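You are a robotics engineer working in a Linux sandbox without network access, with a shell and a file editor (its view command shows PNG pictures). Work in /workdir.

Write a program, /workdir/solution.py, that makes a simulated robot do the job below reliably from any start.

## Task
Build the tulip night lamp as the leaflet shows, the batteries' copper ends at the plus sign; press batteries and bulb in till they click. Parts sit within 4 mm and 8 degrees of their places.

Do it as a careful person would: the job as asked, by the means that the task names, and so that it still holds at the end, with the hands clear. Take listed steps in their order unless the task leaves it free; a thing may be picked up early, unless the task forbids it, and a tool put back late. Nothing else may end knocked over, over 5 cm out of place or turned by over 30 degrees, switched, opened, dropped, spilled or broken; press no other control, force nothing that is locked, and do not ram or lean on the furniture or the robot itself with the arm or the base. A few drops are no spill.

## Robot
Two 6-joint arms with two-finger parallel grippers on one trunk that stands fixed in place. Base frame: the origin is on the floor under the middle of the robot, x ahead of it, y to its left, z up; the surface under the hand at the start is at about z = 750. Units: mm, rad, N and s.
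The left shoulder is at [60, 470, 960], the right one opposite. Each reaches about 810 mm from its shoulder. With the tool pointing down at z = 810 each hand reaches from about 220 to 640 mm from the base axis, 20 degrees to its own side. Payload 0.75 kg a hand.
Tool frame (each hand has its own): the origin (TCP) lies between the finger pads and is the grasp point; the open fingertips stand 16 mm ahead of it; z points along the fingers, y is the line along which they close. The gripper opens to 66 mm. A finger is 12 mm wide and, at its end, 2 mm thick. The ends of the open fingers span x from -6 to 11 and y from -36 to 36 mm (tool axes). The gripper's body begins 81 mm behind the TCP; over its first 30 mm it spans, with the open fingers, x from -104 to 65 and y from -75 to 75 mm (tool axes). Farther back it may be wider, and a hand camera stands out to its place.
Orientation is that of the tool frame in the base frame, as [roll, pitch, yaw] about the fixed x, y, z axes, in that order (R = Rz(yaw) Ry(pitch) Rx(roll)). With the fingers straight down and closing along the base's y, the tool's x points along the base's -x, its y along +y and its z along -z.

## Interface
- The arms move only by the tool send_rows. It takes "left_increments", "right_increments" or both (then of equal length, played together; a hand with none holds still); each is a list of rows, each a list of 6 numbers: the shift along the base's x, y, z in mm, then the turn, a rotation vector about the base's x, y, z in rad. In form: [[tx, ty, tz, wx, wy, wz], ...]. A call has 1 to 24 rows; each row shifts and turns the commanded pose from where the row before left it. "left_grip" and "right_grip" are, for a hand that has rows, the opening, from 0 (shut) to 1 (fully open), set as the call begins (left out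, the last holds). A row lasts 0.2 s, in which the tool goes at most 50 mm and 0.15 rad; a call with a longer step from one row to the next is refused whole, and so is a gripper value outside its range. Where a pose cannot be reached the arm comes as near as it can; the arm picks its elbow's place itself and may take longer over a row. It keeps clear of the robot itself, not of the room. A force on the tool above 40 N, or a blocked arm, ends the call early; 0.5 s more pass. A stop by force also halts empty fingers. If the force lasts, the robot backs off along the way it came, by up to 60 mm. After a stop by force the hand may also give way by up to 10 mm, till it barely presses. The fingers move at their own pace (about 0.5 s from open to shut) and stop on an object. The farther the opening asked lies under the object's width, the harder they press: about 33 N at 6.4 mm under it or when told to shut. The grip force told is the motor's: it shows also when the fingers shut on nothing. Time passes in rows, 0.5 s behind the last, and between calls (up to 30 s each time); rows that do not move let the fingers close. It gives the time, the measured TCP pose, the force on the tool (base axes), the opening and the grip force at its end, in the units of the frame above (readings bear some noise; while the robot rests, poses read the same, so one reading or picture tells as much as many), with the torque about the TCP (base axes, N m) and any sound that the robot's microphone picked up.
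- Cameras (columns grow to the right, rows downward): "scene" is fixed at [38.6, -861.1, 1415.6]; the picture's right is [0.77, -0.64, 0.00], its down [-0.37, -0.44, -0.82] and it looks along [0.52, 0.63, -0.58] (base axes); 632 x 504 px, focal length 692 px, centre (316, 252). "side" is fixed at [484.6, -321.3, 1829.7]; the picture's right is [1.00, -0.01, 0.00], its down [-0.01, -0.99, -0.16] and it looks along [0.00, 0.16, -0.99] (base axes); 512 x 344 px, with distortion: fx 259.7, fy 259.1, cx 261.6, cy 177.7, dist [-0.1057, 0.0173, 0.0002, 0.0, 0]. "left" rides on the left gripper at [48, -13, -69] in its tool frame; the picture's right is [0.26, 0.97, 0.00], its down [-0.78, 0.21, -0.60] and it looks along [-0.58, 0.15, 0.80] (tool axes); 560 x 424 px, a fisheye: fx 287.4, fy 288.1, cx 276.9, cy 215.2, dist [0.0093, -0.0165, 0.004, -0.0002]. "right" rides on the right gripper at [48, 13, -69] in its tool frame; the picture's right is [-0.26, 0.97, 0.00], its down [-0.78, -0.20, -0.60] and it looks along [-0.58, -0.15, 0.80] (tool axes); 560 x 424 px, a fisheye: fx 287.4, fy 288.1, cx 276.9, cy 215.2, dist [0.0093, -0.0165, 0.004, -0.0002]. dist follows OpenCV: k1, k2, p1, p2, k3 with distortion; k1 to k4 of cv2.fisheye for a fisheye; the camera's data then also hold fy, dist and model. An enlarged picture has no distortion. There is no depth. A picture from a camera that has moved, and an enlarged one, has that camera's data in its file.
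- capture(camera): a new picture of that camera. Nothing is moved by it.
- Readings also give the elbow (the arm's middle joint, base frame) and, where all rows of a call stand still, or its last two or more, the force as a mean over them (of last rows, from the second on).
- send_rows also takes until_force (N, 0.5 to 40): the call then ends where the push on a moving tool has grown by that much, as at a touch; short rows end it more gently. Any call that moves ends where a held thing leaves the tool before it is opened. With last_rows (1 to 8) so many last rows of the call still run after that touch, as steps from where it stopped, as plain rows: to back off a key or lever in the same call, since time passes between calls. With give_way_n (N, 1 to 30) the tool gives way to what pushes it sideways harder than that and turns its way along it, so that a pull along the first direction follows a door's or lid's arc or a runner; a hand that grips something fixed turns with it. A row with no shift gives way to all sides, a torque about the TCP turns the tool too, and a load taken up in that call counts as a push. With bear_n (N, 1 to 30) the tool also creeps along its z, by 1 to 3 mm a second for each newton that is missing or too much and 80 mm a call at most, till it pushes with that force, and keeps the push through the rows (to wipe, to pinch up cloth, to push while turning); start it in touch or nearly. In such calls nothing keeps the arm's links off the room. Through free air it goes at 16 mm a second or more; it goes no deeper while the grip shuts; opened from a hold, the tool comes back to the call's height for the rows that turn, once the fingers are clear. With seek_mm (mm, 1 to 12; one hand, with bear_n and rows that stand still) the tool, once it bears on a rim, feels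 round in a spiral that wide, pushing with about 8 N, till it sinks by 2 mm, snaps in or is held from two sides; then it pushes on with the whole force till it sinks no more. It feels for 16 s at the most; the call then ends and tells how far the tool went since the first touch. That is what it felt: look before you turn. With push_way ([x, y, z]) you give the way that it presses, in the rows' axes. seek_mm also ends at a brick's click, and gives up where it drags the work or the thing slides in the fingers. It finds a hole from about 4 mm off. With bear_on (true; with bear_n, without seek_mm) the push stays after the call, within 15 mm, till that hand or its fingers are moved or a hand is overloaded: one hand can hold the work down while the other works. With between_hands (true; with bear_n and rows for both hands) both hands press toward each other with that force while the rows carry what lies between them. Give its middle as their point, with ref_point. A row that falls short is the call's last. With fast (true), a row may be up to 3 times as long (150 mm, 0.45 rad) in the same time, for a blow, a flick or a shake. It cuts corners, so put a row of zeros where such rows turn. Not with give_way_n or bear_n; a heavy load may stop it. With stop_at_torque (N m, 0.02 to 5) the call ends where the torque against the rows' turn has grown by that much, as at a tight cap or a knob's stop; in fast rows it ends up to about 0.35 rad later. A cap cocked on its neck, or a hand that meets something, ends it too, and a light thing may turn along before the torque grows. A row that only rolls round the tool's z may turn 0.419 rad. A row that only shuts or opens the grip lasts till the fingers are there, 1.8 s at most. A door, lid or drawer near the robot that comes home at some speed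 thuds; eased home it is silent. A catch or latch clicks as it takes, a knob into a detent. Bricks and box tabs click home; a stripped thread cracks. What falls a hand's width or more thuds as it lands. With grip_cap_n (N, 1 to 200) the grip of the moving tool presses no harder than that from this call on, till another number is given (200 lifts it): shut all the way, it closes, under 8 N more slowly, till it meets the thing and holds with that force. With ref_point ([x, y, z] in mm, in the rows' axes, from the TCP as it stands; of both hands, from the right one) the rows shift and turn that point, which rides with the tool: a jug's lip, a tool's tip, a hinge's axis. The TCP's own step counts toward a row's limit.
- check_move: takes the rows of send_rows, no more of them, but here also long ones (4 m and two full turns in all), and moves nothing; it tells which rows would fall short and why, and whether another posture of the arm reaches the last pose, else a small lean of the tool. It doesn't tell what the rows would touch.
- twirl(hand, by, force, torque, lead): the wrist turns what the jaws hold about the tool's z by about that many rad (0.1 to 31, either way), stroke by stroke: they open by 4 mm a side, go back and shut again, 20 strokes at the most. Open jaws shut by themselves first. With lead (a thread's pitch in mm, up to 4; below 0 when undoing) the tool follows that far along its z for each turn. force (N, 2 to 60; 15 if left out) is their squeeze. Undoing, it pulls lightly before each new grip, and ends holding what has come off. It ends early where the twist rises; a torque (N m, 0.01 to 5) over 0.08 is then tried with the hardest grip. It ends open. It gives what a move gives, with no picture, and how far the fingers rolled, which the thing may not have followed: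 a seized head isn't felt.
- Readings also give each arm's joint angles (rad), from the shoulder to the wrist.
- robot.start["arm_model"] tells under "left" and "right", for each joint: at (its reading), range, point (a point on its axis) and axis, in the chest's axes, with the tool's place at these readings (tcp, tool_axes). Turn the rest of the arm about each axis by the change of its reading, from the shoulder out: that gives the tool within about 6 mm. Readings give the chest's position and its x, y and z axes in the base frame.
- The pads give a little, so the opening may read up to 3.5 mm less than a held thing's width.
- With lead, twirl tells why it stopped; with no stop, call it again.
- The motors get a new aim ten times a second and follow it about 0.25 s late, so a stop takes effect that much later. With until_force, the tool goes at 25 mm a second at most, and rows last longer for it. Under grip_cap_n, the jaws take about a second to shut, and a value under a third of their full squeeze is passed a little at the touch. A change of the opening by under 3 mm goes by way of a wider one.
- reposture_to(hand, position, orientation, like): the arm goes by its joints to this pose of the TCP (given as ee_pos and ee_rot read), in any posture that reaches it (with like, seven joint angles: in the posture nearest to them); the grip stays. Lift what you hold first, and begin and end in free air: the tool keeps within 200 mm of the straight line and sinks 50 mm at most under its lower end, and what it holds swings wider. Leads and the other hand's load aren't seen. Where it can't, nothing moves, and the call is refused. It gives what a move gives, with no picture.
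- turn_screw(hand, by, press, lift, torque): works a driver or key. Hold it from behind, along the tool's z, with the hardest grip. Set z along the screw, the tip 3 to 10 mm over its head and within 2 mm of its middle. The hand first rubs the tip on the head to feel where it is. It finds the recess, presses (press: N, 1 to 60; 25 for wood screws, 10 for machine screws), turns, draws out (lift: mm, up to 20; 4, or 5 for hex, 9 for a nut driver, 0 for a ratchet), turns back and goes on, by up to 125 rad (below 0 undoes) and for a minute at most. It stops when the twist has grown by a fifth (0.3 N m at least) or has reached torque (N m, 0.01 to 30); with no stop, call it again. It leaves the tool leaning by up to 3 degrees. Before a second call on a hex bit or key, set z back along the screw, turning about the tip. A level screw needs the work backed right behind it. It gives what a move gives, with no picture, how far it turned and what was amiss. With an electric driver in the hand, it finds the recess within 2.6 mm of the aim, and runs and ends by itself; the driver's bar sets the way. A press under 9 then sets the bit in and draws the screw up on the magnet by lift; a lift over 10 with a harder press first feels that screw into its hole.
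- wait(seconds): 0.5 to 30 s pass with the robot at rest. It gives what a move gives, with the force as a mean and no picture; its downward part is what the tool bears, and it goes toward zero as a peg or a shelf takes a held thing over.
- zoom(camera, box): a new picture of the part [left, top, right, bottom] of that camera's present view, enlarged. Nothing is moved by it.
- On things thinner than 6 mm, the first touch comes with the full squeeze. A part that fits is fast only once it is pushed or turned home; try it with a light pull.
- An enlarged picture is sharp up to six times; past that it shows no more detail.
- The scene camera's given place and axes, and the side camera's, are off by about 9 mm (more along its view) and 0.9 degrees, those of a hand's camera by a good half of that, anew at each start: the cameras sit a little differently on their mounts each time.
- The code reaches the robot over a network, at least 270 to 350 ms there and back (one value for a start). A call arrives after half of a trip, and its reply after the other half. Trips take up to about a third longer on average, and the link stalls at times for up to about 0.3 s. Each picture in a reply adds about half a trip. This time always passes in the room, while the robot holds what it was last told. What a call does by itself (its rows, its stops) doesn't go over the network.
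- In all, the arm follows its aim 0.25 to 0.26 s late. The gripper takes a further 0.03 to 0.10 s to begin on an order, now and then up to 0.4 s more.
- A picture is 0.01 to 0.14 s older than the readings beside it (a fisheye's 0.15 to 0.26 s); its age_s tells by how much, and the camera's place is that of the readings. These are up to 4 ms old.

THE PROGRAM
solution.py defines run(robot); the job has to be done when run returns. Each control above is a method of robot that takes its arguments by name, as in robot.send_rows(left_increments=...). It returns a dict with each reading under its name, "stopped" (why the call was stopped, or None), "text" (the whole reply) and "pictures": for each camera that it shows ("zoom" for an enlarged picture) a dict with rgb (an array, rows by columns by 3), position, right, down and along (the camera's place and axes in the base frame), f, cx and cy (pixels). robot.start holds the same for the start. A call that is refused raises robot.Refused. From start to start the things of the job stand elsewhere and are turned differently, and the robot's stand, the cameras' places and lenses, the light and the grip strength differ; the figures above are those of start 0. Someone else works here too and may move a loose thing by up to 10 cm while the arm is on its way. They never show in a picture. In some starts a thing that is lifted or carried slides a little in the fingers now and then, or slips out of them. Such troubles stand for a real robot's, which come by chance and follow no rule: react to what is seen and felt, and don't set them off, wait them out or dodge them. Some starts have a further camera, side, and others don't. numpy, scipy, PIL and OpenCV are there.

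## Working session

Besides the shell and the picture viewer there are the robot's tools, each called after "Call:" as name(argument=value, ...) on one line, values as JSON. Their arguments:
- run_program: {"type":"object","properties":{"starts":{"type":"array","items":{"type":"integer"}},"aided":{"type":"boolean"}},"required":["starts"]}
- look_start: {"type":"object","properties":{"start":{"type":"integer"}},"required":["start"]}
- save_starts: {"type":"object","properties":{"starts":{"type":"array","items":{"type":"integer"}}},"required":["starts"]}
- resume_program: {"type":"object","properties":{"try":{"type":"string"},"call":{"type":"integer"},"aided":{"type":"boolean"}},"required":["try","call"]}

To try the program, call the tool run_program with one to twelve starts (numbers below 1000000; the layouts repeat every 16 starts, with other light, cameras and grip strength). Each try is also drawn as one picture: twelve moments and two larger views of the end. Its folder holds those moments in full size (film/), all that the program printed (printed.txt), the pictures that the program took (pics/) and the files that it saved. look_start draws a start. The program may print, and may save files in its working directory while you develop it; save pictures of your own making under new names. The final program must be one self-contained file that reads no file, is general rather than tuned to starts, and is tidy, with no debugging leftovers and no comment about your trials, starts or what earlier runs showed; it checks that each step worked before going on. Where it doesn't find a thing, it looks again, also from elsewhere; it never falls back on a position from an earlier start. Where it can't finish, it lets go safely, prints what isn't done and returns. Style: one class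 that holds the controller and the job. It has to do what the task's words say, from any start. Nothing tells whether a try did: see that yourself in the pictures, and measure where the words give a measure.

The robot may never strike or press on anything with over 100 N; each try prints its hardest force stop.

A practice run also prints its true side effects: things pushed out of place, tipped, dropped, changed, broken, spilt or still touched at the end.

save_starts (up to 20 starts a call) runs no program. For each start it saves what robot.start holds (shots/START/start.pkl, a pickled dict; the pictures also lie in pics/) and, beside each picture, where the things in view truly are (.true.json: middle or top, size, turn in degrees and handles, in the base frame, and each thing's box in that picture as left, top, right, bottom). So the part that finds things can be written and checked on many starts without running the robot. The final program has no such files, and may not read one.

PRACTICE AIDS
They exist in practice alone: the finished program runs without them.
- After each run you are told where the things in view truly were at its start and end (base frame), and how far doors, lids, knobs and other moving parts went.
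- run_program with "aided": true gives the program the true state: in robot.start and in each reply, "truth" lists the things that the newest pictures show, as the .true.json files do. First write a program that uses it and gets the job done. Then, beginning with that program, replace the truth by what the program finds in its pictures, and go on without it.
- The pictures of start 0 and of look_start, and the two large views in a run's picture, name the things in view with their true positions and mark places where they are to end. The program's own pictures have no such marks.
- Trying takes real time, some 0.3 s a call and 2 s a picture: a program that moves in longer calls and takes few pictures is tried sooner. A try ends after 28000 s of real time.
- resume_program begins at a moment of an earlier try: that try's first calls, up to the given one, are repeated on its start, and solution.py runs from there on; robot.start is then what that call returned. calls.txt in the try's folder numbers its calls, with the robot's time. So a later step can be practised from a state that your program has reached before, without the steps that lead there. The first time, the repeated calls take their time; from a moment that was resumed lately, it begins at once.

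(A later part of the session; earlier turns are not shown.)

```bash
cd /workdir && cat src/d_vision.py src/e_reach.py
```

```text
# ---------------------------------------------------------------- pictures


def ramp(x, zero, one):
    return np.clip((x - zero) / (one - zero), 0, 1)


def band(x, a, b, c, d):
    return ramp(x, a, b) * ramp(x, d, c)


COLOURS = {
    'wood': lambda h, s, v: band(h, 14, 22, 42, 52) * ramp(s, .22, .36) * ramp(v, .08, .16),
    'knob': lambda h, s, v: band(h, 14, 22, 40, 48) * ramp(s, .26, .55) * ramp(v, .12, .25),
    'black': lambda h, s, v: ramp(s + v, .8, .58),
    'red': lambda h, s, v: band(h, -20, -10, 8, 16) * ramp(s, .45, .6) * ramp(v, .12, .2),
    'green': lambda h, s, v: band(h, 75, 90, 130, 145) * ramp(s, .2, .32) * ramp(v, .05, .1),
    'stem': lambda h, s, v: band(h, 112, 128, 165, 178) * ramp(s, .2, .35) * ramp(v, .04, .09),
    'hole': lambda h, s, v: 1 - v,
    'teal': lambda h, s, v: band(h, 162, 174, 198, 210) * ramp(s, .22, .38) * ramp(v, .06, .12),
    'copper': lambda h, s, v: band(h, 0, 8, 23, 29) * ramp(s, .42, .58) * ramp(v, .12, .22),
    'pink': lambda h, s, v: band(h, -48, -38, -14, -4) * ramp(s, .18, .3) * ramp(v, .1, .2),
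    'gold': lambda h, s, v: band(h, 28, 36, 62, 75) * ramp(s, .22, .4) * ramp(v, .12, .22),
    'cream': lambda h, s, v: band(h, 36, 43, 65, 85) * band(s, .05, .12, .4, .55) * ramp(v, .25, .42),
    'white': lambda h, s, v: ramp(s, .2, .1) * ramp(v, .25, .42),
    'any': lambda h, s, v: .6 + 0 * v,
}


def member(colour, rgb):
    """How well each pixel fits a colour's name, from 0 to 1."""
    h, s, v = cv2.split(cv2.cvtColor(rgb.astype(np.float32) / 255, cv2.COLOR_RGB2HSV))
    return COLOURS[colour](np.where(h > 270, h - 360, h), s, v).astype(np.float32)


def colour_gains(rgb):
    """The gains that take the cast out of a camera's greys."""
    pixels = cv2.GaussianBlur(rgb.astype(np.float32), (0, 0), 2).reshape(-1, 3)
    greys = pixels[(np.ptp(pixels, axis=1) < .2 * pixels.max(1)) & (pixels.max(1) > 25)]
    return np.median(greys.mean(1, keepdims=True) / greys, 0) * np.float32([1, 1.01, .99])


def tint(view, colour, blur):
    """Where a view shows a colour, blurred by so many pixels."""
    key = colour, round(max(.6, blur), 1)
    if key not in view.tints:
        view.tints[key] = cv2.GaussianBlur(member(colour, view.tone) * (1 - view.mask), (0, 0), key[1])
    return view.tints[key]


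def lens_of(picture):
    return Record(f=np.array([picture['f'], picture.get('fy', picture['f'])]),
                  centre=np.array([picture['cx'], picture['cy']]),
                  k=np.array(picture['dist']) if picture.get('model') == 'fisheye' else None)


def camera_of(picture):
    u, _, vt = np.linalg.svd(np.array([picture[axis] for axis in ('right', 'down', 'along')]).T)
    return pose(u @ vt, picture['position'])


def bend(k, t):
    return t * (1 + t ** 2 * (k[0] + t ** 2 * (k[1] + t ** 2 * (k[2] + t ** 2 * k[3]))))


def project(lens, points):
    """Pixels of points given in the camera's axes."""
    flat, depth = points[..., :2], points[..., 2:]
    if lens.k is None:
        return flat / np.maximum(depth, 1e-3) * lens.f + lens.centre
    r = np.linalg.norm(flat, axis=-1, keepdims=True) + 1e-9
    return flat / r * bend(lens.k, np.arctan2(r, depth)) * lens.f + lens.centre


def pixels_of(view, points):
    return project(view.lens, apply(inv(view.T), points))


def rays_of(view, pixels):
    """Directions of sight, in the base frame."""
    flat = (np.asarray(pixels, float) - view.lens.centre) / view.lens.f
    r = np.linalg.norm(flat, axis=-1, keepdims=True) + 1e-9
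    t = np.arctan(r) if view.lens.k is None else r - (bend(view.lens.k, r) - r)
    return np.concatenate([flat / r * np.sin(t), np.cos(t)], -1) @ view.T[:3, :3].T


def sample(image, pixels, outside=None):
    at = np.asarray(pixels, np.float32)
    border = dict(borderMode=cv2.BORDER_REPLICATE) if outside is None else dict(borderValue=outside)
    return cv2.remap(image, at[..., 0], at[..., 1], cv2.INTER_LINEAR, **border)


def covered(view, pixels):
    """Whether pixels lie outside the picture or behind the fingers."""
    return sample(view.mask, pixels, 1.) > .3


# ---------------------------------------------------------------- fitting a shape to pictures

FINEST = .7
FEWEST = 10
ALIKE = 8


def find_edges(view, shape, T, reach, others):
    """For each point of the shape's outline, the likeliest edge within reach pixels across it."""
    seen = inv(view.T) @ T
    points, tangents, ways, colours = outline(shape, inv(seen)[:3, 3], [(s, inv(T) @ P) for s, P in others])
    pixels = project(view.lens, apply(seen, points))
    keep = ~covered(view, pixels[None])[0] if len(points) else np.zeros(0, bool)
    if keep.sum() < 8:
        return None
    points, tangents, ways, colours, pixels = (a[keep] for a in (points, tangents, ways, colours, pixels))
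    across = unit(project(view.lens, apply(seen, points + .05 * tangents)) - pixels)[:, ::-1] * (1, -1)
    across *= np.sign(((project(view.lens, apply(seen, points + .05 * ways)) - pixels) * across).sum(1))[:, None]
    offsets = np.arange(-int(2 * reach) - 7, int(2 * reach) + 8) / 2
    tone = sample(view.tone, pixels[:, None] + across[:, None] * offsets[None, :, None])
    fits = np.zeros(tone.shape[:2], np.float32)
    for colour in set(colours):
        fits[colours == colour] = member(colour, tone[colours == colour])
    slope = np.linalg.norm(tone[:, 7:-3] - tone[:, 3:-7], axis=2)
    worth = (slope / (slope + 12) * fits[:, :-10] * (1 - .7 * fits[:, 10:]))[:, 1:-1]
    worth *= (slope[:, 1:-1] >= slope[:, :-2]) & (slope[:, 1:-1] > slope[:, 2:])
    offsets = offsets[6:-6]
    best, row = np.argmax(worth * np.exp(-.7 * (offsets / reach) ** 2), 1), np.arange(len(points))
    a, b, c = (slope[row, best + i] for i in range(3))
    offset = offsets[best] + np.clip(.25 * (a - c) / np.minimum(a - 2 * b + c, -1e-6), -.25, .25)
    return Record(points=points, across=across, colours=colours, worth=worth[row, best],
                  targets=pixels + across * offset[:, None])


def misfit(view, edges, T):
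    """The edges' distances from the outline, and how these change with the shape's pose."""
    seen = inv(view.T) @ T
    pixels = project(view.lens, apply(seen, edges.points))
    moved = project(view.lens, apply(seen, edges.points + .01 * np.eye(3)[:, None]))
    G = ((moved - pixels) * edges.across).sum(2).T / .01
    return ((edges.targets - pixels) * edges.across).sum(1), np.hstack([G, np.cross(edges.points, G)])


def coarser(view, point, grain):
    """The view with pixels no finer than grain mm at the point; its own grain is told."""
    own = np.linalg.norm(point - view.T[:3, 3]) / view.lens.f[0]
    k = min(1., own / grain)
    tone, mask = (cv2.resize(image, None, fx=k, fy=k, interpolation=cv2.INTER_AREA)
                  for image in (view.tone, view.mask))
    lens = Record(f=view.lens.f * k, centre=(view.lens.centre + .5) * k - .5, k=view.lens.k)
    return Record(lens=lens, T=view.T, tone=tone, mask=mask, tints={}, grain=own / k)


def fit(views, shape, T, error, spreads, others=()):
    """The shape's pose, as the first view has it, that best explains the edges in all the views.

    It is drawn toward the pose T, which is up to error mm off and is trusted to the six spreads along and about
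    its own axes. Each further camera may be a little off, and each view may swell or shrink the outline.
    """
    plays = [1e-3] + [1. if view.arm is views[0].arm else 3. for view in views[1:]]
    spreads = np.concatenate([spreads] + [[play, play, play, .5, .5] for play in plays])
    start, own = T, np.zeros((len(views), 5))
    for reach in [error, *np.geomspace(error, FINEST, 2 + int(1.6 * np.log(error / FINEST))), FINEST]:
        scaled = [coarser(view, apply(T, shape.middle), reach / 4) for view in views]
        found = [find_edges(view, shape, shifted(T, slip), max(2.5, (reach + shape.fuzz) / view.grain), others)
                 for view, slip in zip(scaled, own[:, :3])]
        for width in (2.5, 1.5, 1.):
            off = inv(start) @ T
            rates = [block_diag(off[:3, :3], off[:3, :3], np.eye(own.size)) / spreads[:, None]]
            misses = [-np.r_[untwist(off), own.ravel()] / spreads]
            for i, (view, edges) in enumerate(zip(scaled, found)):
                if edges is None:
                    continue
                r, J = misfit(view, edges, shifted(T, own[i, :3]))
                fuzzy = (edges.colours == 'pink') & (shape.fuzz > 0)
                blur = np.hypot(1, fuzzy * shape.fuzz / view.grain)
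                edges.good = (abs(r) < np.maximum(1.3 * blur, .45 / view.grain)) & (edges.worth > .07)
                swell = np.c_[~fuzzy, fuzzy] * blur[:, None]
                r -= swell @ own[i, 3:]
                weight = np.sqrt(np.minimum(3 * edges.worth, 1) / ALIKE) / (1 + (r / width / blur) ** 2) / blur
                rate = np.c_[J, np.kron(np.eye(len(views))[i], np.c_[J[:, :3] @ T[:3, :3].T, swell])]
                rates.append(rate * weight[:, None])
                misses.append(r * weight)
            rates = np.vstack(rates)
            doubt = np.linalg.inv(rates.T @ rates)
            step = doubt @ rates.T @ np.concatenate(misses)
            T, own = T @ twist(step[:6]), own + step[6:].reshape(-1, 5)
    good = found[0].good if found[0] else np.zeros(0)
    return Record(T=T, view=views[0], share=good.sum() / (len(good) + FEWEST), count=len(good), doubt=doubt[:6, :6],
                  edges=found, slips=own[:, :3], scaled=scaled)


def likeness(view, shape, poses, width):
    """How well the shape's colours fill its outline, for many poses that look much alike."""
    seen = inv(view.T) @ np.asarray(poses)
    points, _, ways, colours = outline(shape, inv(seen[len(seen) // 2])[:3, 3])
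    pick = slice(None, None, max(1, len(points) // 120))
    points, ways, colours = points[pick], ways[pick], colours[pick]
    total = np.zeros(len(seen))
    for colour, sign in product(set(colours) - {'any'}, (1, -1)):
        at = (points - sign * width * ways)[colours == colour]
        pixels = project(view.lens, np.einsum('kij,nj->kni', seen[:, :3, :3], at) + seen[:, None, :3, 3])
        total += sign * sample(tint(view, colour, width / 2 / view.grain), pixels, 0.).sum(1)
    return total / max(1, len(points))


def search(view, shape, starts, error, count=1, turn=0.):
    """The few poses at which the shape's colours match best, each within error mm and a turn of one of the starts."""
    middle = apply(starts[0], shape.middle)
    steps, scaled, found = np.linspace(-error, error, 11), coarser(view, middle, error / 16), []
    shifts = np.array(list(product(steps, steps, steps[2::3]))) @ frame(middle - view.T[:3, 3]).T
    for T in starts:
        poses = np.tile(T, (len(shifts), 1, 1))
        poses[:, :3, 3] += shifts
        scores = likeness(scaled, shape, poses, min(error / 4, 2.5 * shape.step))
        found.append((scores.max(), poses[scores.argmax()]))
    best = [T for _, T in sorted(found, key=lambda item: -item[0])[:count]]
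    if error < 9:
        return best
    turns = {-2 * turn / 3, 0, 2 * turn / 3}
    return [search(view, shape, [swung(T, apply(T, shape.middle), Z * a) for a in turns], error / 3, 1, turn / 3)[0]
            for T in best]


def turn_to_marks(view, shape, T):
    """The pose turned about its axis if that clearly brings the shape's marks onto their colours."""
    poses = T @ np.array(spins(shape.headings, 2 * np.pi / shape.turns))
    scaled, total = coarser(view, T[:3, 3], .5), 0
    for colour, points in shape.marks:
        pixels = pixels_of(scaled, np.array([apply(P, points) for P in poses]))
        total += sample(tint(scaled, colour, 1.5 / scaled.grain), pixels, 0.).sum(1)
    total[0] += .1 + .25 * np.ptp(total)
    return poses[np.argmax(total)]


def patches(view, colour, radius, level):
    """Places at a level where the view shows a patch of that colour and about that size, best first."""
    cell = max(2.5, radius / 8)
    xs, ys = np.arange(170, 700, cell), np.arange(-330, 330, cell) + view.T[1, 3]
    grid = np.stack(np.broadcast_arrays(xs[:, None], ys[None], level), -1)
    image = sample(tint(view, colour, .6), pixels_of(view, grid), 0.)
    inside, around = (cv2.GaussianBlur(image, (0, 0), k * radius / cell) for k in (.6, 1.5))
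    score = inside - around
    peaks = np.argwhere((score > .04) & (score == cv2.dilate(score, np.ones((int(2 * radius / cell),) * 2))))
    return [grid[i, j] for i, j in sorted(peaks, key=lambda peak: -score[tuple(peak)])]


def recognise(view, shape, starts, error, others, spreads):
    """The best fit of a shape from any of the starts, which differ in heading; its marks then set the heading."""
    starts = search(view, shape, starts, error, 3, np.pi / len(starts) * (len(starts) > 1))
    best = max((fit([view], shape, T, 3 + shape.radius / 20, spreads, others=others) for T in starts),
               key=lambda result: result.share)
    if shape.marks:
        best = fit([view], shape, turn_to_marks(view, shape, best.T), 2, spreads, others=others)
    return best


def unexplained(view, point, colour, others):
    """Whether none of the others is in front of a point, and none of that colour behind it."""
    eye = view.T[:3, 3]
    line = np.linspace(eye, point + (point - eye) * (point[2] - TABLE) / (eye[2] - point[2]), 200)
    for shape, T in others:
        alike = shape.sign and shape.sign[0] == colour.replace('knob', 'wood')
        points = apply(inv(T), line if alike else line[line[:, 2] >= point[2]])
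        if any(distance(part, points).min() < (6 if alike else 1) for part in shape.pieces):
            return False
    return True

# ---------------------------------------------------------------- the gripper and the room around it

OPEN = 66.
FINGER = [np.array([(x, y, z) for z, across, through in sections for x in across for y in through], float)
          for sections in ([(16, (-5, 10), (0, 2.5)), (-32, (-21, 20), (5.5, 24)), (-54, (-26, 22), (8, 25))],
                           [(-34, (0, 22), (5.5, 24)), (-42, (0, 28), (6, 25)), (-50, (0, 28), (7, 25)),
                            (-66, (-24, 21), (8, 25))])]


def blend(points, count):
    """Points along all straight lines between the given ones."""
    share = np.linspace(0, 1, count)[:, None, None, None]
    return (points[:, None] * share + points[None] * (1 - share)).reshape(-1, points.shape[1])


def finger_mask(lens, mount, gap, size):
    """The pixels of a hand's camera that its fingers or its lens's rim cover."""
    mask = np.ones(size, np.uint8)
    cv2.circle(mask, tuple(int(c) for c in lens.centre), 296, 0, -1)
    for corners, side in product(FINGER, (-1, 1)):
        pixels = project(lens, apply(inv(mount), blend((corners + Y * gap / 2) * (1, side, 1), 7)))
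        cv2.fillConvexPoly(mask, cv2.convexHull(np.round(pixels).astype(np.int32)), 1)
    return cv2.dilate(mask, np.ones((5, 5), np.uint8)).astype(np.float32)


@lru_cache
def gripper(hand, gap):
    """Balls (x, y, z, radius) that fill the gripper, in the tool's axes."""
    finger = []
    for back in (1, 4, 8, 13, 20, 30, 42, 58, 76):
        inner, outer = .117 * back, min(2.2 + .47 * back, 26)
        r = (outer - inner) / 2
        row = np.linspace(max(-5.5 - .29 * back, -25) + r, min(10.5 + .22 * back, 26) - r, 5 if back < 10 else 3)
        finger += [(x, gap / 2 + inner + r, 16 - back, r) for x in row]
    body = [(x, y, -92, 14) for x in (-10, 10) for y in range(-63, 64, 21)]
    body += [(x, y, z, 19) for x, z in ((-50, -116), (-72, -119), (-89, -109)) for y in (-10, 10)]
    body += [(x, 13 if hand == 'right' else -13, z, r) for x, z, r in ((51, -80, 16), (30, -87, 10))]
    body += [(-10, 0, -120, 32), (-6, 0, -160, 38), (0, 0, -200, 42)]
    return np.vstack([finger, np.array(finger) * (1, -1, 1, 1), body])


def arm_balls(shoulder, tools, balls):
    """For each tool pose, the tool's balls and those of the forearm, in the base frame."""
    q = inverse(shoulder, tools)
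    elbows = shoulder + Rotation.from_euler('ZY', q[:, :2]).apply(UPPER_ARM)
    forearm = np.linspace(tools[:, :3, 3] - HAND * tools[:, :3, 2], elbows, 6, axis=1)[:, 1:]
    centres = np.concatenate([balls[..., :3] @ tools[:, :3, :3].swapaxes(1, 2) + tools[:, None, :3, 3], forearm], 1)
    sizes = np.c_[np.broadcast_to(balls[..., 3], (len(q), balls.shape[-2])), np.full((len(q), 5), 42)]
    return np.dstack([centres, sizes])


def room(balls, things, floor=TABLE, enough=30.):
    """Each ball's gap to the floor and the things, as far as it is not more than enough."""
    centres, sizes = balls[..., :3].reshape(-1, 3), balls[..., 3].ravel()
    gaps = np.minimum(centres[:, 2] - sizes - floor, enough)
    for thing in things:
        hull = apply(thing.T, thing.shape.hull)
        close = np.flatnonzero(np.maximum(hull.min(0) - centres, centres - hull.max(0)).max(1) < gaps + sizes)
        local = apply(inv(thing.T), centres[close])
        for part in thing.shape.pieces if len(close) else []:
            near = np.linalg.norm(local - part.centre, axis=1) - part.radius < gaps[close] + sizes[close]
            gaps[close[near]] = np.minimum(gaps[close[near]], distance(part, local[near]) - sizes[close[near]])
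    return gaps.reshape(balls.shape[:-1])


def strain(shoulder, T):
    """How awkward a tool pose is for an arm; infinite means out of reach."""
    q = inverse(shoulder, T)
    stretch = np.linalg.norm(T[..., :3, 3] - HAND * T[..., :3, 2] - shoulder, axis=-1)
    spare = np.minimum(q - LOWEST, HIGHEST - q)
    cost = ((np.maximum(0, stretch - 555) / 25) ** 2 + 2 * (np.maximum(0, 1 - spare / .35) ** 2).sum(-1)
            + .1 * q[..., 3] ** 2 + .05 * q[..., 5] ** 2)
    return np.where((stretch > 596) | (spare.min(-1) < 0), np.inf, cost)


def dead_band(shoulder, q):
    """How far each joint's aim runs ahead of it before it moves."""
    T, _, points = chain(shoulder, q)
    lever = np.hypot(*(points[3] + 80 * T[:3, 2] - shoulder)[:2])
    return np.array([3, 6 + lever / 52, 6.2, 3.8, 4, 2.6]) / 1000


def slant(shoulder, T):
    """A way down to a pose on which none of the three big joints rests: the joints' rates and the shift."""
    J = jacobian(shoulder, inverse(shoulder, T), T[:3, 3] - HAND * T[:3, 2])[:3, :3]
    levers = np.linalg.norm(J, axis=0)
    down = np.linalg.solve(J, -Z) * levers
    rates = np.where(down < -1e-6, -1, 1) * np.maximum(abs(down), .3) / levers
    return rates, J @ rates


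def sweep(shoulder, vias, step):
    """Joint angles through the vias, setting off and stopping gently, with at most step mm from one to the next."""
    path = []
    for a, b in zip(vias, vias[1:]):
        poses = [forward(shoulder, q) for q in np.linspace(a, b, 7)]
        length = 6 * max(np.linalg.norm(step_between(A, B) * [1, 1, 1, 260, 260, 260]) for A, B in zip(poses, poses[1:]))
        count = int(np.ceil(length / step)) + 2 if length > .1 else 0
        pace = np.minimum(np.minimum(np.arange(count), np.arange(count)[::-1]) + 1, 3)
        path += [a + (b - a) * share for share in np.cumsum(pace) / max(1, pace.sum())]
    return path


# ---------------------------------------------------------------- ways to hold the parts


def holds(width, point, depth, leans, openings=(12, 6), headings=(0,)):
    """Tool poses in a part's frame that pinch it at a point, so deep along the fingers.

    At a lean of 0 the fingers point down the part's axis; a positive lean lowers the camera. Each lean, in
    degrees, comes with its cost.
    """
    found = []
    for (lean, cost), (rank, opening), heading in product(leans.items(), enumerate(openings), headings):
        R = rot(Z * np.radians(heading)) @ rot(-Y * np.radians(lean)) @ DOWN
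        found.append(Record(T=pose(R, point - R @ (2.5, 0, depth)), point=point, width=width,
                            gap=min(OPEN, width + opening), cost=cost + 1.5 * rank))
    return found


def handling(ways, reach_in, entry, hover, push=0, within=1.):
    """How a part is handled.

    The fingers go reach_in mm straight down around it. It goes the last entry mm straight down into its seat
    and is carried there no lower than hover mm above it; push is the most force its click may take, and it
    has to be within so many mm of the seat's axis.
    """
    return Record(holds=ways, reach_in=reach_in, entry=entry, hover=hover, push=push, within=within)


HANDLING = {
    'battery': handling([hold for tilt, depth in ((0, 11), (15, 12), (30, 13.5), (45, 15))
                         for hold in holds(14, Z * 0, depth, {side * 90 + way * tilt: (tilt / 25) ** 2
                                                              for side in (-1, 1) for way in (-1, 1)})], 14, 14, 45, 30, .6),
    'deck': handling(holds(55.6, Z * 16, 10, {0: .3, 12: 0, 24: .5, 36: 2}, (11,), range(0, 120, 15)), 18, 16, 40),
    'bulb': handling(holds(16, Z * 35, 12.5, {45: 1, 55: 0, 65: .2, 75: 1, 90: 1.5, 110: 1, 130: 2,
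                                                  -45: 4, -60: 3, -75: 2.5, -90: 1.5, -110: 1, -130: 2}), 14, 17, 42, 30),
    'tulip': handling(holds(24, Z * 91, 5, {0: .6, 15: .1, 25: 0, 35: .2, 45: .8, 55: 2, 70: 4}, (14, 7)), 26, 23, 62),
    'dome': handling(holds(15.8, Z * 157, 7, {0: 1, 12: .3, 22: 0, 32: .4, 42: 1.5}, (20,)), 22, 12, 120),
    'ring': handling(holds(27, np.array([0, 2.5, 8]), 12, {0: 0, 15: 0, 30: .8, -15: .4, -30: 1.5}, headings=(90, 270))
                     + holds(37, np.array([0, -5, 8]), 12, {0: 1.5, 15: 1.5, 30: 2, -15: 2, -30: 3}, headings=(0, 180)),
                     16, 28, 52),
}
```

```bash
cd /workdir && sed -n 1,370p src/f_job.py
```

```text
# ---------------------------------------------------------------- the job

ERROR_SPREADS = np.array([.012, .012, .012, .05, .05, .05, 4, 4, 4, .01, .01, .01, 5, 5, 1.5])
STOCK = {'tulip': 3, 'deck': 1, 'dome': 1, 'battery': 2, 'bulb': 1, 'ring': 1}
LOOKOUTS = {'left': (260, 70), 'right': (-520, -330, -140)}
LEAFLET_PLACES = [shifted(spin(yaw), (x, y, TABLE))
                  for x, y, yaw in product(range(760, 470, -10), range(-360, 361, 20), (-.2, -.1, 0, .1, .2))]
SURE, FAIR = .68, .55
ON_TABLE = [4, 4, 3, .007, .007, .015]
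LOOSE = [6, 6, 6, .1, .1, .15]
IN_HAND = [2, 1, 2, .04, .1, .04]


def new_thing(kind, T):
    return Record(kind=kind, shape=SHAPES[kind], T=T, views=[])


def middle_of(thing):
    return apply(thing.T, thing.shape.middle)


def misplacement(shape, T, seat):
    """How far, in mm and degrees, a part at T is from a seat."""
    off = inv(seat) @ T
    turn = 0 if shape.turns == ROUND else abs(wrap(yaw_of(off), 2 * np.pi / shape.turns))
    return np.linalg.norm(apply(off, shape.middle * Z) - shape.middle * Z), np.degrees(max(angle(off[:3, 2], Z), turn))


class LampBuilder:
    """Moves the arms, keeps track of the things on the table and builds the lamp."""

    def __init__(self, robot):
        self.robot = robot
        self.arms = [Record(name=hand, shoulder=SHOULDERS[hand], slack=np.zeros(6), error=np.zeros(15), load=None,
                            lag=np.zeros(6), parked=False) for hand in ('right', 'left')]
        self.things = [new_thing('stand', np.eye(4)), new_thing('unseen', np.eye(4))]
        self.lamp, self.sightings, self.discord, self.clicked = [], [], 0, False
        self.floor = 945.
        self.random = np.random.default_rng(0)
        self.read(robot.start)
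        for arm, other in zip(self.arms, self.arms[::-1]):
            picture = robot.start['pictures'][arm.name]
            arm.other, arm.lens, arm.size = other, lens_of(picture), picture['rgb'].shape[:2]
            arm.mount, arm.gains = inv(self.tool(arm)) @ camera_of(picture), colour_gains(picture['rgb'])

    # ------------------------------------------------------------ moving

    def read(self, reply):
        self.reply = reply
        self.clicked |= any(sound in str(reply.get('heard')) for sound in ('click', 'snap'))
        for arm in self.arms:
            arm.q, arm.gap = joints_read(arm.name, reply), reply[arm.name + '_finger_gap']

    def joints(self, arm):
        return arm.q + arm.error[:6]

    def tool(self, arm):
        return forward(arm.shoulder, self.joints(arm))

    def mount(self, arm):
        return arm.mount @ twist(arm.error[6:12])

    def send(self, arm, rows, gap=None):
        """Plays rows on one arm, and sets its opening; gives the reason if they were stopped."""
        options = {} if gap is None else {arm.name + '_grip': float(np.clip(gap / OPEN, 0, 1))}
        arm.parked, start = False, self.tool(arm)
        for first in range(0, len(rows), 24):
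            options[arm.name + '_increments'] = np.round(rows[first:first + 24], 5).tolist()
            self.read(self.robot.send_rows(**options))
            self.trace('send', arm, rows)
            if self.reply['stopped']:
                arm.slack, arm.lag = np.zeros((2, 6))
                return self.reply['stopped']
        arm.lag = arm.lag + np.sum(rows, 0) - step_between(start, self.tool(arm))
        return None

    def follow(self, arm, path, gap=None):
        """Runs through joint angles; each joint's aim leads by its dead band, so that it does not stick."""
        q, rows = self.joints(arm), []
        aim = forward(arm.shoulder, q + arm.slack)
        for goal in path:
            moves = abs(goal - q) > 1.5e-3
            arm.slack = np.where(moves, np.sign(goal - q) * dead_band(arm.shoulder, goal), arm.slack)
            q, before = np.where(moves, goal, q), aim
            aim = forward(arm.shoulder, q + arm.slack)
            row = step_between(before, aim)
            count = int(max(np.linalg.norm(row[:3]) / 48, np.linalg.norm(row[3:]) / .145)) + 1
            rows += [row / count] * count
        return self.send(arm, rows + [np.zeros(6)], gap)

    def line(self, arm, poses, step=10.):
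        """Joint angles that take the tool along straight lines through the poses."""
        path = []
        for start, goal in zip(poses, poses[1:]):
            count = int(np.linalg.norm(step_between(start, goal) * [1, 1, 1, 200, 200, 200]) / step) + 1
            path += [inverse(arm.shoulder, between(start, goal, k / count)) for k in range(1, count + 1)]
        return path

    def rise(self, arm, height):
        start = self.tool(arm)
        return self.follow(arm, self.line(arm, [start, shifted(start, Z * height)]))

    def nudge(self, arm, shift):
        """Shifts the tool without turning it, which the arm does most finely."""
        count = int(np.linalg.norm(shift) / 6) + 1
        return self.send(arm, [np.r_[shift / count, 0, 0, 0]] * count + [np.zeros(6)])

    def glide(self, arm, goal, point, within):
        """Comes down on a slant until a point that rides with the tool is over the place where the goal puts it.

        A joint that turns back sticks at first, so a goal that has been passed is flown at anew.
        """
        rates, way = slant(arm.shoulder, goal)
        for attempt in range(12):
            now, allowed = self.tool(arm), within * (1 + attempt / 8)
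            shift = apply(goal, point) - apply(now, point)
            ahead = (inverse(arm.shoulder, shifted(now, shift - 1.5 * Z)) - self.joints(arm))[:3] / rates
            skewed = np.linalg.norm(step_between(now, goal)[3:]) > .026 + .003 * attempt
            if np.hypot(*shift[:2]) < allowed and -5 < shift[2] < 3 and not skewed:
                return True
            if skewed or ahead.min() < -2 * within:
                poses = [now, shifted(goal, -np.clip(ahead.max(), 20, 30) * way), shifted(goal, -8 * way)]
                stopped = self.follow(arm, self.line(arm, poses, 7))
            else:
                short = np.clip(.35 * ahead.min(), 0, 4) if np.linalg.norm(shift) > 5 else 0
                stopped = self.nudge(arm, shift - way * short)
            if stopped:
                break
        return False

    def sink(self, arm, goal, point, step):
        """Goes straight down to the goal in steps; gives the height above it at which something held it up."""
        arm.lag, self.clicked = np.zeros(6), False
        while True:
            left = apply(goal, point) - apply(self.tool(arm), point)
            drop = -left[2] / np.ceil(max(-left[2], .1) / step)
            if drop < .7 or arm.lag[2] < -4 or self.clicked:
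                return -left[2]
            if self.nudge(arm, np.r_[np.clip(left[:2], -.25 * drop, .25 * drop), -drop]):
                return apply(self.tool(arm), point)[2] - apply(goal, point)[2]

    def relax(self, arm):
        """Takes back the push that has built up since the tool began to sink."""
        if arm.lag[2] < -1.5:
            self.send(arm, [-arm.lag / 3] * 3)

    def balls(self, arm):
        balls = gripper(arm.name, round(arm.gap))
        if arm.load is None:
            return balls
        hull = apply(arm.held, arm.load.shape.hull)
        return np.vstack([balls, np.c_[hull, np.ones(len(hull))]])

    def besides(self, *things):
        """Everything that stands on the table but these."""
        skip = things + tuple(arm.load for arm in self.arms)
        return [thing for thing in self.things if all(thing is not other for other in skip)]

    def clearance(self, arm, tools):
        """For each tool pose, the least gap between the arm with its load and everything else."""
        own = arm_balls(arm.shoulder, tools, self.balls(arm))
        theirs = arm_balls(arm.other.shoulder, self.tool(arm.other)[None], self.balls(arm.other))[0]
        large, theirs = own[:, own[0, :, 3] > 8, None], theirs[theirs[:, 3] > 8]
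        apart = np.linalg.norm(large[..., :3] - theirs[:, :3], axis=3) - large[..., 3] - theirs[:, 3]
        return np.minimum(room(own, self.besides(), self.floor).min(1), apart.min((1, 2)) - 25)

    def raised(self, arm, T, level):
        """The tool's pose lifted to a level, and drawn in as far as that takes."""
        inward = unit((arm.shoulder - T[:3, 3]) * (1, 1, 0))
        poses = np.array([shifted(T, Z * max(0, level - T[2, 3]) + inward * back) for back in range(0, 200, 10)])
        return poses[np.argmax(strain(arm.shoulder, poses) < np.inf)]

    def travel(self, arm, goal, then=(), gap=None):
        """Goes to a pose through free air, by the lowest way that keeps clear, and then along a path."""
        ends, routes = np.array([self.tool(arm), goal]), []
        at_ends = self.clearance(arm, ends)
        for level in range(790, 1200, 25):
            vias = np.array([ends[0], self.raised(arm, ends[0], level), self.raised(arm, goal, level), goal])
            vias = np.clip(inverse(arm.shoulder, vias), LOWEST - .1, HIGHEST + .1)
            path = sweep(arm.shoulder, vias, 28 if arm.load else 40) + [vias[-1]]
            tools = np.array([forward(arm.shoulder, q) for q in path])
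            away = np.linalg.norm(tools[:, None, :3, 3] - ends[:, :3, 3], axis=2)
            wanted = np.minimum(25, (at_ends - 2 + .15 * away).min(1))
            routes.append((min(0, (self.clearance(arm, tools) - wanted).min()), -level, path))
            if routes[-1][0] == 0:
                break
        return self.follow(arm, max(routes)[2] + list(then), gap)

    def fly_in(self, arm, goal, height, gap=None):
        """Travels to a height over the goal and starts down the slant toward it."""
        way = slant(arm.shoulder, goal)[1]
        poses = [shifted(goal, -24 * way + Z * max(0, height - 24)), shifted(goal, -24 * way), shifted(goal, -13 * way)]
        return self.travel(arm, poses[0], self.line(arm, poses, 14), gap)

    def park(self, arm):
        if not arm.parked:
            self.travel(arm, pose(DOWN, (290, arm.shoulder[1] * .92, 1075)))
            arm.parked = True

    # ------------------------------------------------------------ looking

    def look(self, arm, points=None, margin=0.):
        """A view from a hand's camera: the whole of it, or enlarged on some points and a margin around them."""
        view = Record(arm=arm, q=arm.q, lens=arm.lens, T=self.tool(arm) @ self.mount(arm), tints={},
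                      mask=finger_mask(arm.lens, self.mount(arm), arm.gap, arm.size))
        if points is None:
            picture = self.robot.capture(camera=arm.name)['pictures'][arm.name]
        else:
            size = np.array(arm.size[::-1])
            pixels = np.clip(pixels_of(view, points), 0, size)
            spare = arm.lens.f[0] * margin / np.linalg.norm(points.mean(0) - view.T[:3, 3])
            half = np.clip(np.ptp(pixels, axis=0).max() / 2 + spare, 46, 180)
            centre = np.clip((pixels.min(0) + pixels.max(0)) / 2, half, size - half)
            corners = [int(c) for c in np.r_[centre - half, centre + half]]
            picture = self.robot.zoom(camera=arm.name, box=corners)['pictures']['zoom']
            view.lens = lens_of(picture)
            grid = np.stack(np.meshgrid(*(np.arange(n) for n in picture['rgb'].shape[1::-1])), -1)
            view.mask = sample(view.mask, project(arm.lens, rays_of(view, grid) @ view.T[:3, :3]), 1.)
        view.tone = cv2.GaussianBlur(picture['rgb'] * arm.gains, (0, 0), .6)
        self.trace('look', view)
        return view

    def look_at(self, arm, things, margin):
        return self.look(arm, np.vstack([apply(thing.T, thing.shape.hull) for thing in things]), margin)

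    def hiding(self, thing=None):
        """The shapes that may hide a thing."""
        for arm in self.arms:
            if arm.load:
                arm.load.T = self.tool(arm) @ arm.held
        return [(other.shape, other.T) for other in self.things
                if other is not thing and other.kind not in ('stand', 'unseen', 'dome')]

    def vantages(self, arm, point, near, far, aside=0.):
        """Free postures from which the camera sees the point past the fingers, each with its strain and its ray."""
        mount, found = self.mount(arm), []
        heading = np.arctan2(*(point - arm.shoulder)[1::-1])
        ranges = [(-2.6, 2.6), (-.5, 1.), (-.4, .4), (-aside, aside), (-.4 - aside / 4, -.35), (near, far)]
        for yaw, tilt, lean, across, down, reach in self.random.uniform(*np.transpose(ranges), (700, 6)):
            R = rot(Z * (heading + yaw)) @ rot([lean, -tilt, 0]) @ DOWN
            ray = R @ mount[:3, :3] @ unit(np.array([across, down, 1]))
            if ray[2] < -.5:
                found.append(Record(T=pose(R, point - reach * ray - R @ mount[:3, 3]), ray=ray, reach=reach))
        tools = np.array([v.T for v in found])
        for v, q, cost in zip(found, inverse(arm.shoulder, tools), strain(arm.shoulder, tools)):
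            v.q, v.cost = q, cost
        return [v for v, gap in zip(found, self.clearance(arm, tools)) if gap > 20 and v.cost < 4]

    def survey(self, arms):
        """Yields whole views of the table from above; each further round strays more from the usual lookouts."""
        for stray, arm in product((0, .5, 1), arms):
            self.park(arm.other)
            lookouts = sorted(LOOKOUTS[arm.name], key=lambda y: abs(y - self.tool(arm)[1, 3]))
            for y, tilt in product(lookouts, (0, .3)):
                x, across, yaw = self.random.uniform(-1, 1, 3) * stray * (40, 80, .8)
                R = rot(Z * (.2 * np.arctan2(y - arm.shoulder[1], 240) + yaw)) @ rot(-Y * tilt) @ DOWN
                self.travel(arm, pose(R, (310 + 100 * tilt + x, y + across, 1075)), gap=4)
                yield self.look(arm)

    def detect(self, view, kind, thing=None):
        """Looks closely at the likeliest unexplained patches of a kind's colour; gives the first that is one."""
        shape, others = SHAPES[kind], self.hiding(thing)
        colour, radius, patch = shape.sign
        for rest, headings in shape.rests:
            offset = apply(rest, patch)
            places = [place for place in patches(view, colour, radius, TABLE + offset[2])
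                      if unexplained(view, place, colour, others)]
            for place in places[:3]:
                starts = [pose(p=place) @ turn @ shifted(rest, -offset) for turn in spins(headings)]
                close = self.look(view.arm, np.vstack([apply(T, shape.hull) for T in starts]), 12)
                result = recognise(close, shape, starts, 6 + radius / 3, others, [8, 8, 8, .07, .07, .15])
                self.trace('fit', 'detect', new_thing(kind, starts[0]), result)
                if result.share > SURE:
                    return result
        return None

    # ------------------------------------------------------------ calibration

    def camera(self, arm, q, error):
        return forward(SHOULDERS[arm.name] + error[12:], q + error[:6]) @ arm.mount @ twist(error[6:12])

    def mismatch(self, sighting, error, T):
        return sighting.weight @ untwist(inv(self.camera(sighting.arm, sighting.q, error) @ sighting.seen) @ T)

    def adjust(self):
        """Solves for both arms' joint offsets, camera mounts and shoulders, and for the landmarks' places."""
        marks = list({id(s.mark): s.mark for s in self.sightings}.values())

        def unpack(x):
            errors = {arm.name: error for arm, error in zip(self.arms, x[:30].reshape(2, 15) * ERROR_SPREADS)}
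            return errors, {id(mark): shifted(spin(yaw), (a, b, TABLE))
                            for mark, (a, b, yaw) in zip(marks, x[30:].reshape(-1, 3))}

        def residuals(x):
            errors, places = unpack(x)
            return np.concatenate([x[:30]] + [self.mismatch(s, errors[s.arm.name], places[id(s.mark)])
                                              for s in self.sightings])

        start = [arm.error / ERROR_SPREADS for arm in self.arms] + [np.r_[m.T[:2, 3], yaw_of(m.T)] for m in marks]
        solved = least_squares(residuals, np.concatenate(start), method='lm', ftol=1e-4)
        errors, places = unpack(solved.x)
        for arm in self.arms:
            arm.error = errors[arm.name]
            arm.shoulder = SHOULDERS[arm.name] + arm.error[12:]
        for mark in marks:
            mark.T = places[id(mark)]
        self.discord = 2 * solved.cost

    def note_sighting(self, thing, result):
        """Adds a sighting; if it contradicts the arm's earlier ones of that landmark, it replaces them."""
        view, noise = result.view, result.doubt + np.diag([.4] * 3 + [.003] * 3) ** 2
        sighting = Record(arm=view.arm, q=view.q, kind=thing.kind, mark=thing.mark, seen=inv(view.T) @ result.T,
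                          weight=np.linalg.cholesky(np.linalg.inv(noise)).T)
        before = self.discord
        self.sightings.append(sighting)
        self.adjust()
        self.trace('sighting', self.discord - before)
        if self.discord > before + 25:
            self.sightings = [s for s in self.sightings if s.arm is not view.arm or s.kind != thing.kind] + [sighting]
            sighting.mark = thing.mark = Record(T=result.T)
            self.adjust()
        thing.T = thing.mark.T

    def sensitivity(self, arm, q, T):
        """How a sighting of a landmark at T changes with each of the arm's errors and with the landmark's place."""
        sighting = Record(arm=arm, q=q, seen=inv(self.camera(arm, q, arm.error)) @ T, weight=np.diag([2.] * 3 + [200.] * 3))
        return np.array([self.mismatch(sighting, arm.error + d * ERROR_SPREADS * 1e-3, T) * 1e3 for d in np.eye(15)[:12]]
                        + [sighting.weight[i] * size for i, size in ((0, 100), (1, 100), (5, 1))]).T

    def landmark(self, arm, kind):
        """Finds a large thing before the arm is calibrated."""
        for view in self.survey([arm]):
            result = self.detect(view, kind)
            if result:
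                thing = new_thing(kind, result.T)
                thing.mark = Record(T=result.T)
                self.note_sighting(thing, result)
                return thing
        raise RuntimeError(f'the {kind} was not found')

    def calibrate(self, arm, thing, count):
        """Looks at a landmark from the postures that tell most about the arm's errors."""
        for _ in range(count + 7):
            rates = [self.sensitivity(arm, s.q, s.mark.T) for s in self.sightings if s.arm is arm]
            doubt = np.linalg.inv(np.eye(15) + sum(J.T @ J for J in rates))
            options = [v for v in self.vantages(arm, thing.T[:3, 3], 230, 450, .5)
                       if thing.T[0, 3] + v.ray[0] * 90 / v.ray[2] > 270]
            for v in options:
                J = self.sensitivity(arm, v.q - arm.error[:6], thing.T)
                v.spread = J @ doubt @ J.T
                v.worth = np.linalg.slogdet(np.eye(6) + v.spread)[1] - .6 * abs(v.q - self.joints(arm)).max()
            if not options:
                return
            best = max(options, key=lambda v: v.worth)
            fresh = not any(s.arm is arm and s.mark is thing.mark for s in self.sightings)
            error = np.clip(np.sqrt(np.trace(best.spread[:3, :3])), 25 if fresh else 8, 45)
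            self.travel(arm, best.T)
            view, spreads = self.look_at(arm, [thing], error), [error] * 3 + [error / 200] * 3
            result = recognise(view, thing.shape, [thing.T], error, [], spreads)
            self.trace('fit', 'cal', thing, result)
            if result.share < SURE:
                result = self.detect(self.look(arm), thing.kind)
            if result:
                self.note_sighting(thing, result)
            if sum(s.arm is arm and s.mark is thing.mark for s in self.sightings) >= count:
                return

    # ------------------------------------------------------------ finding things
```

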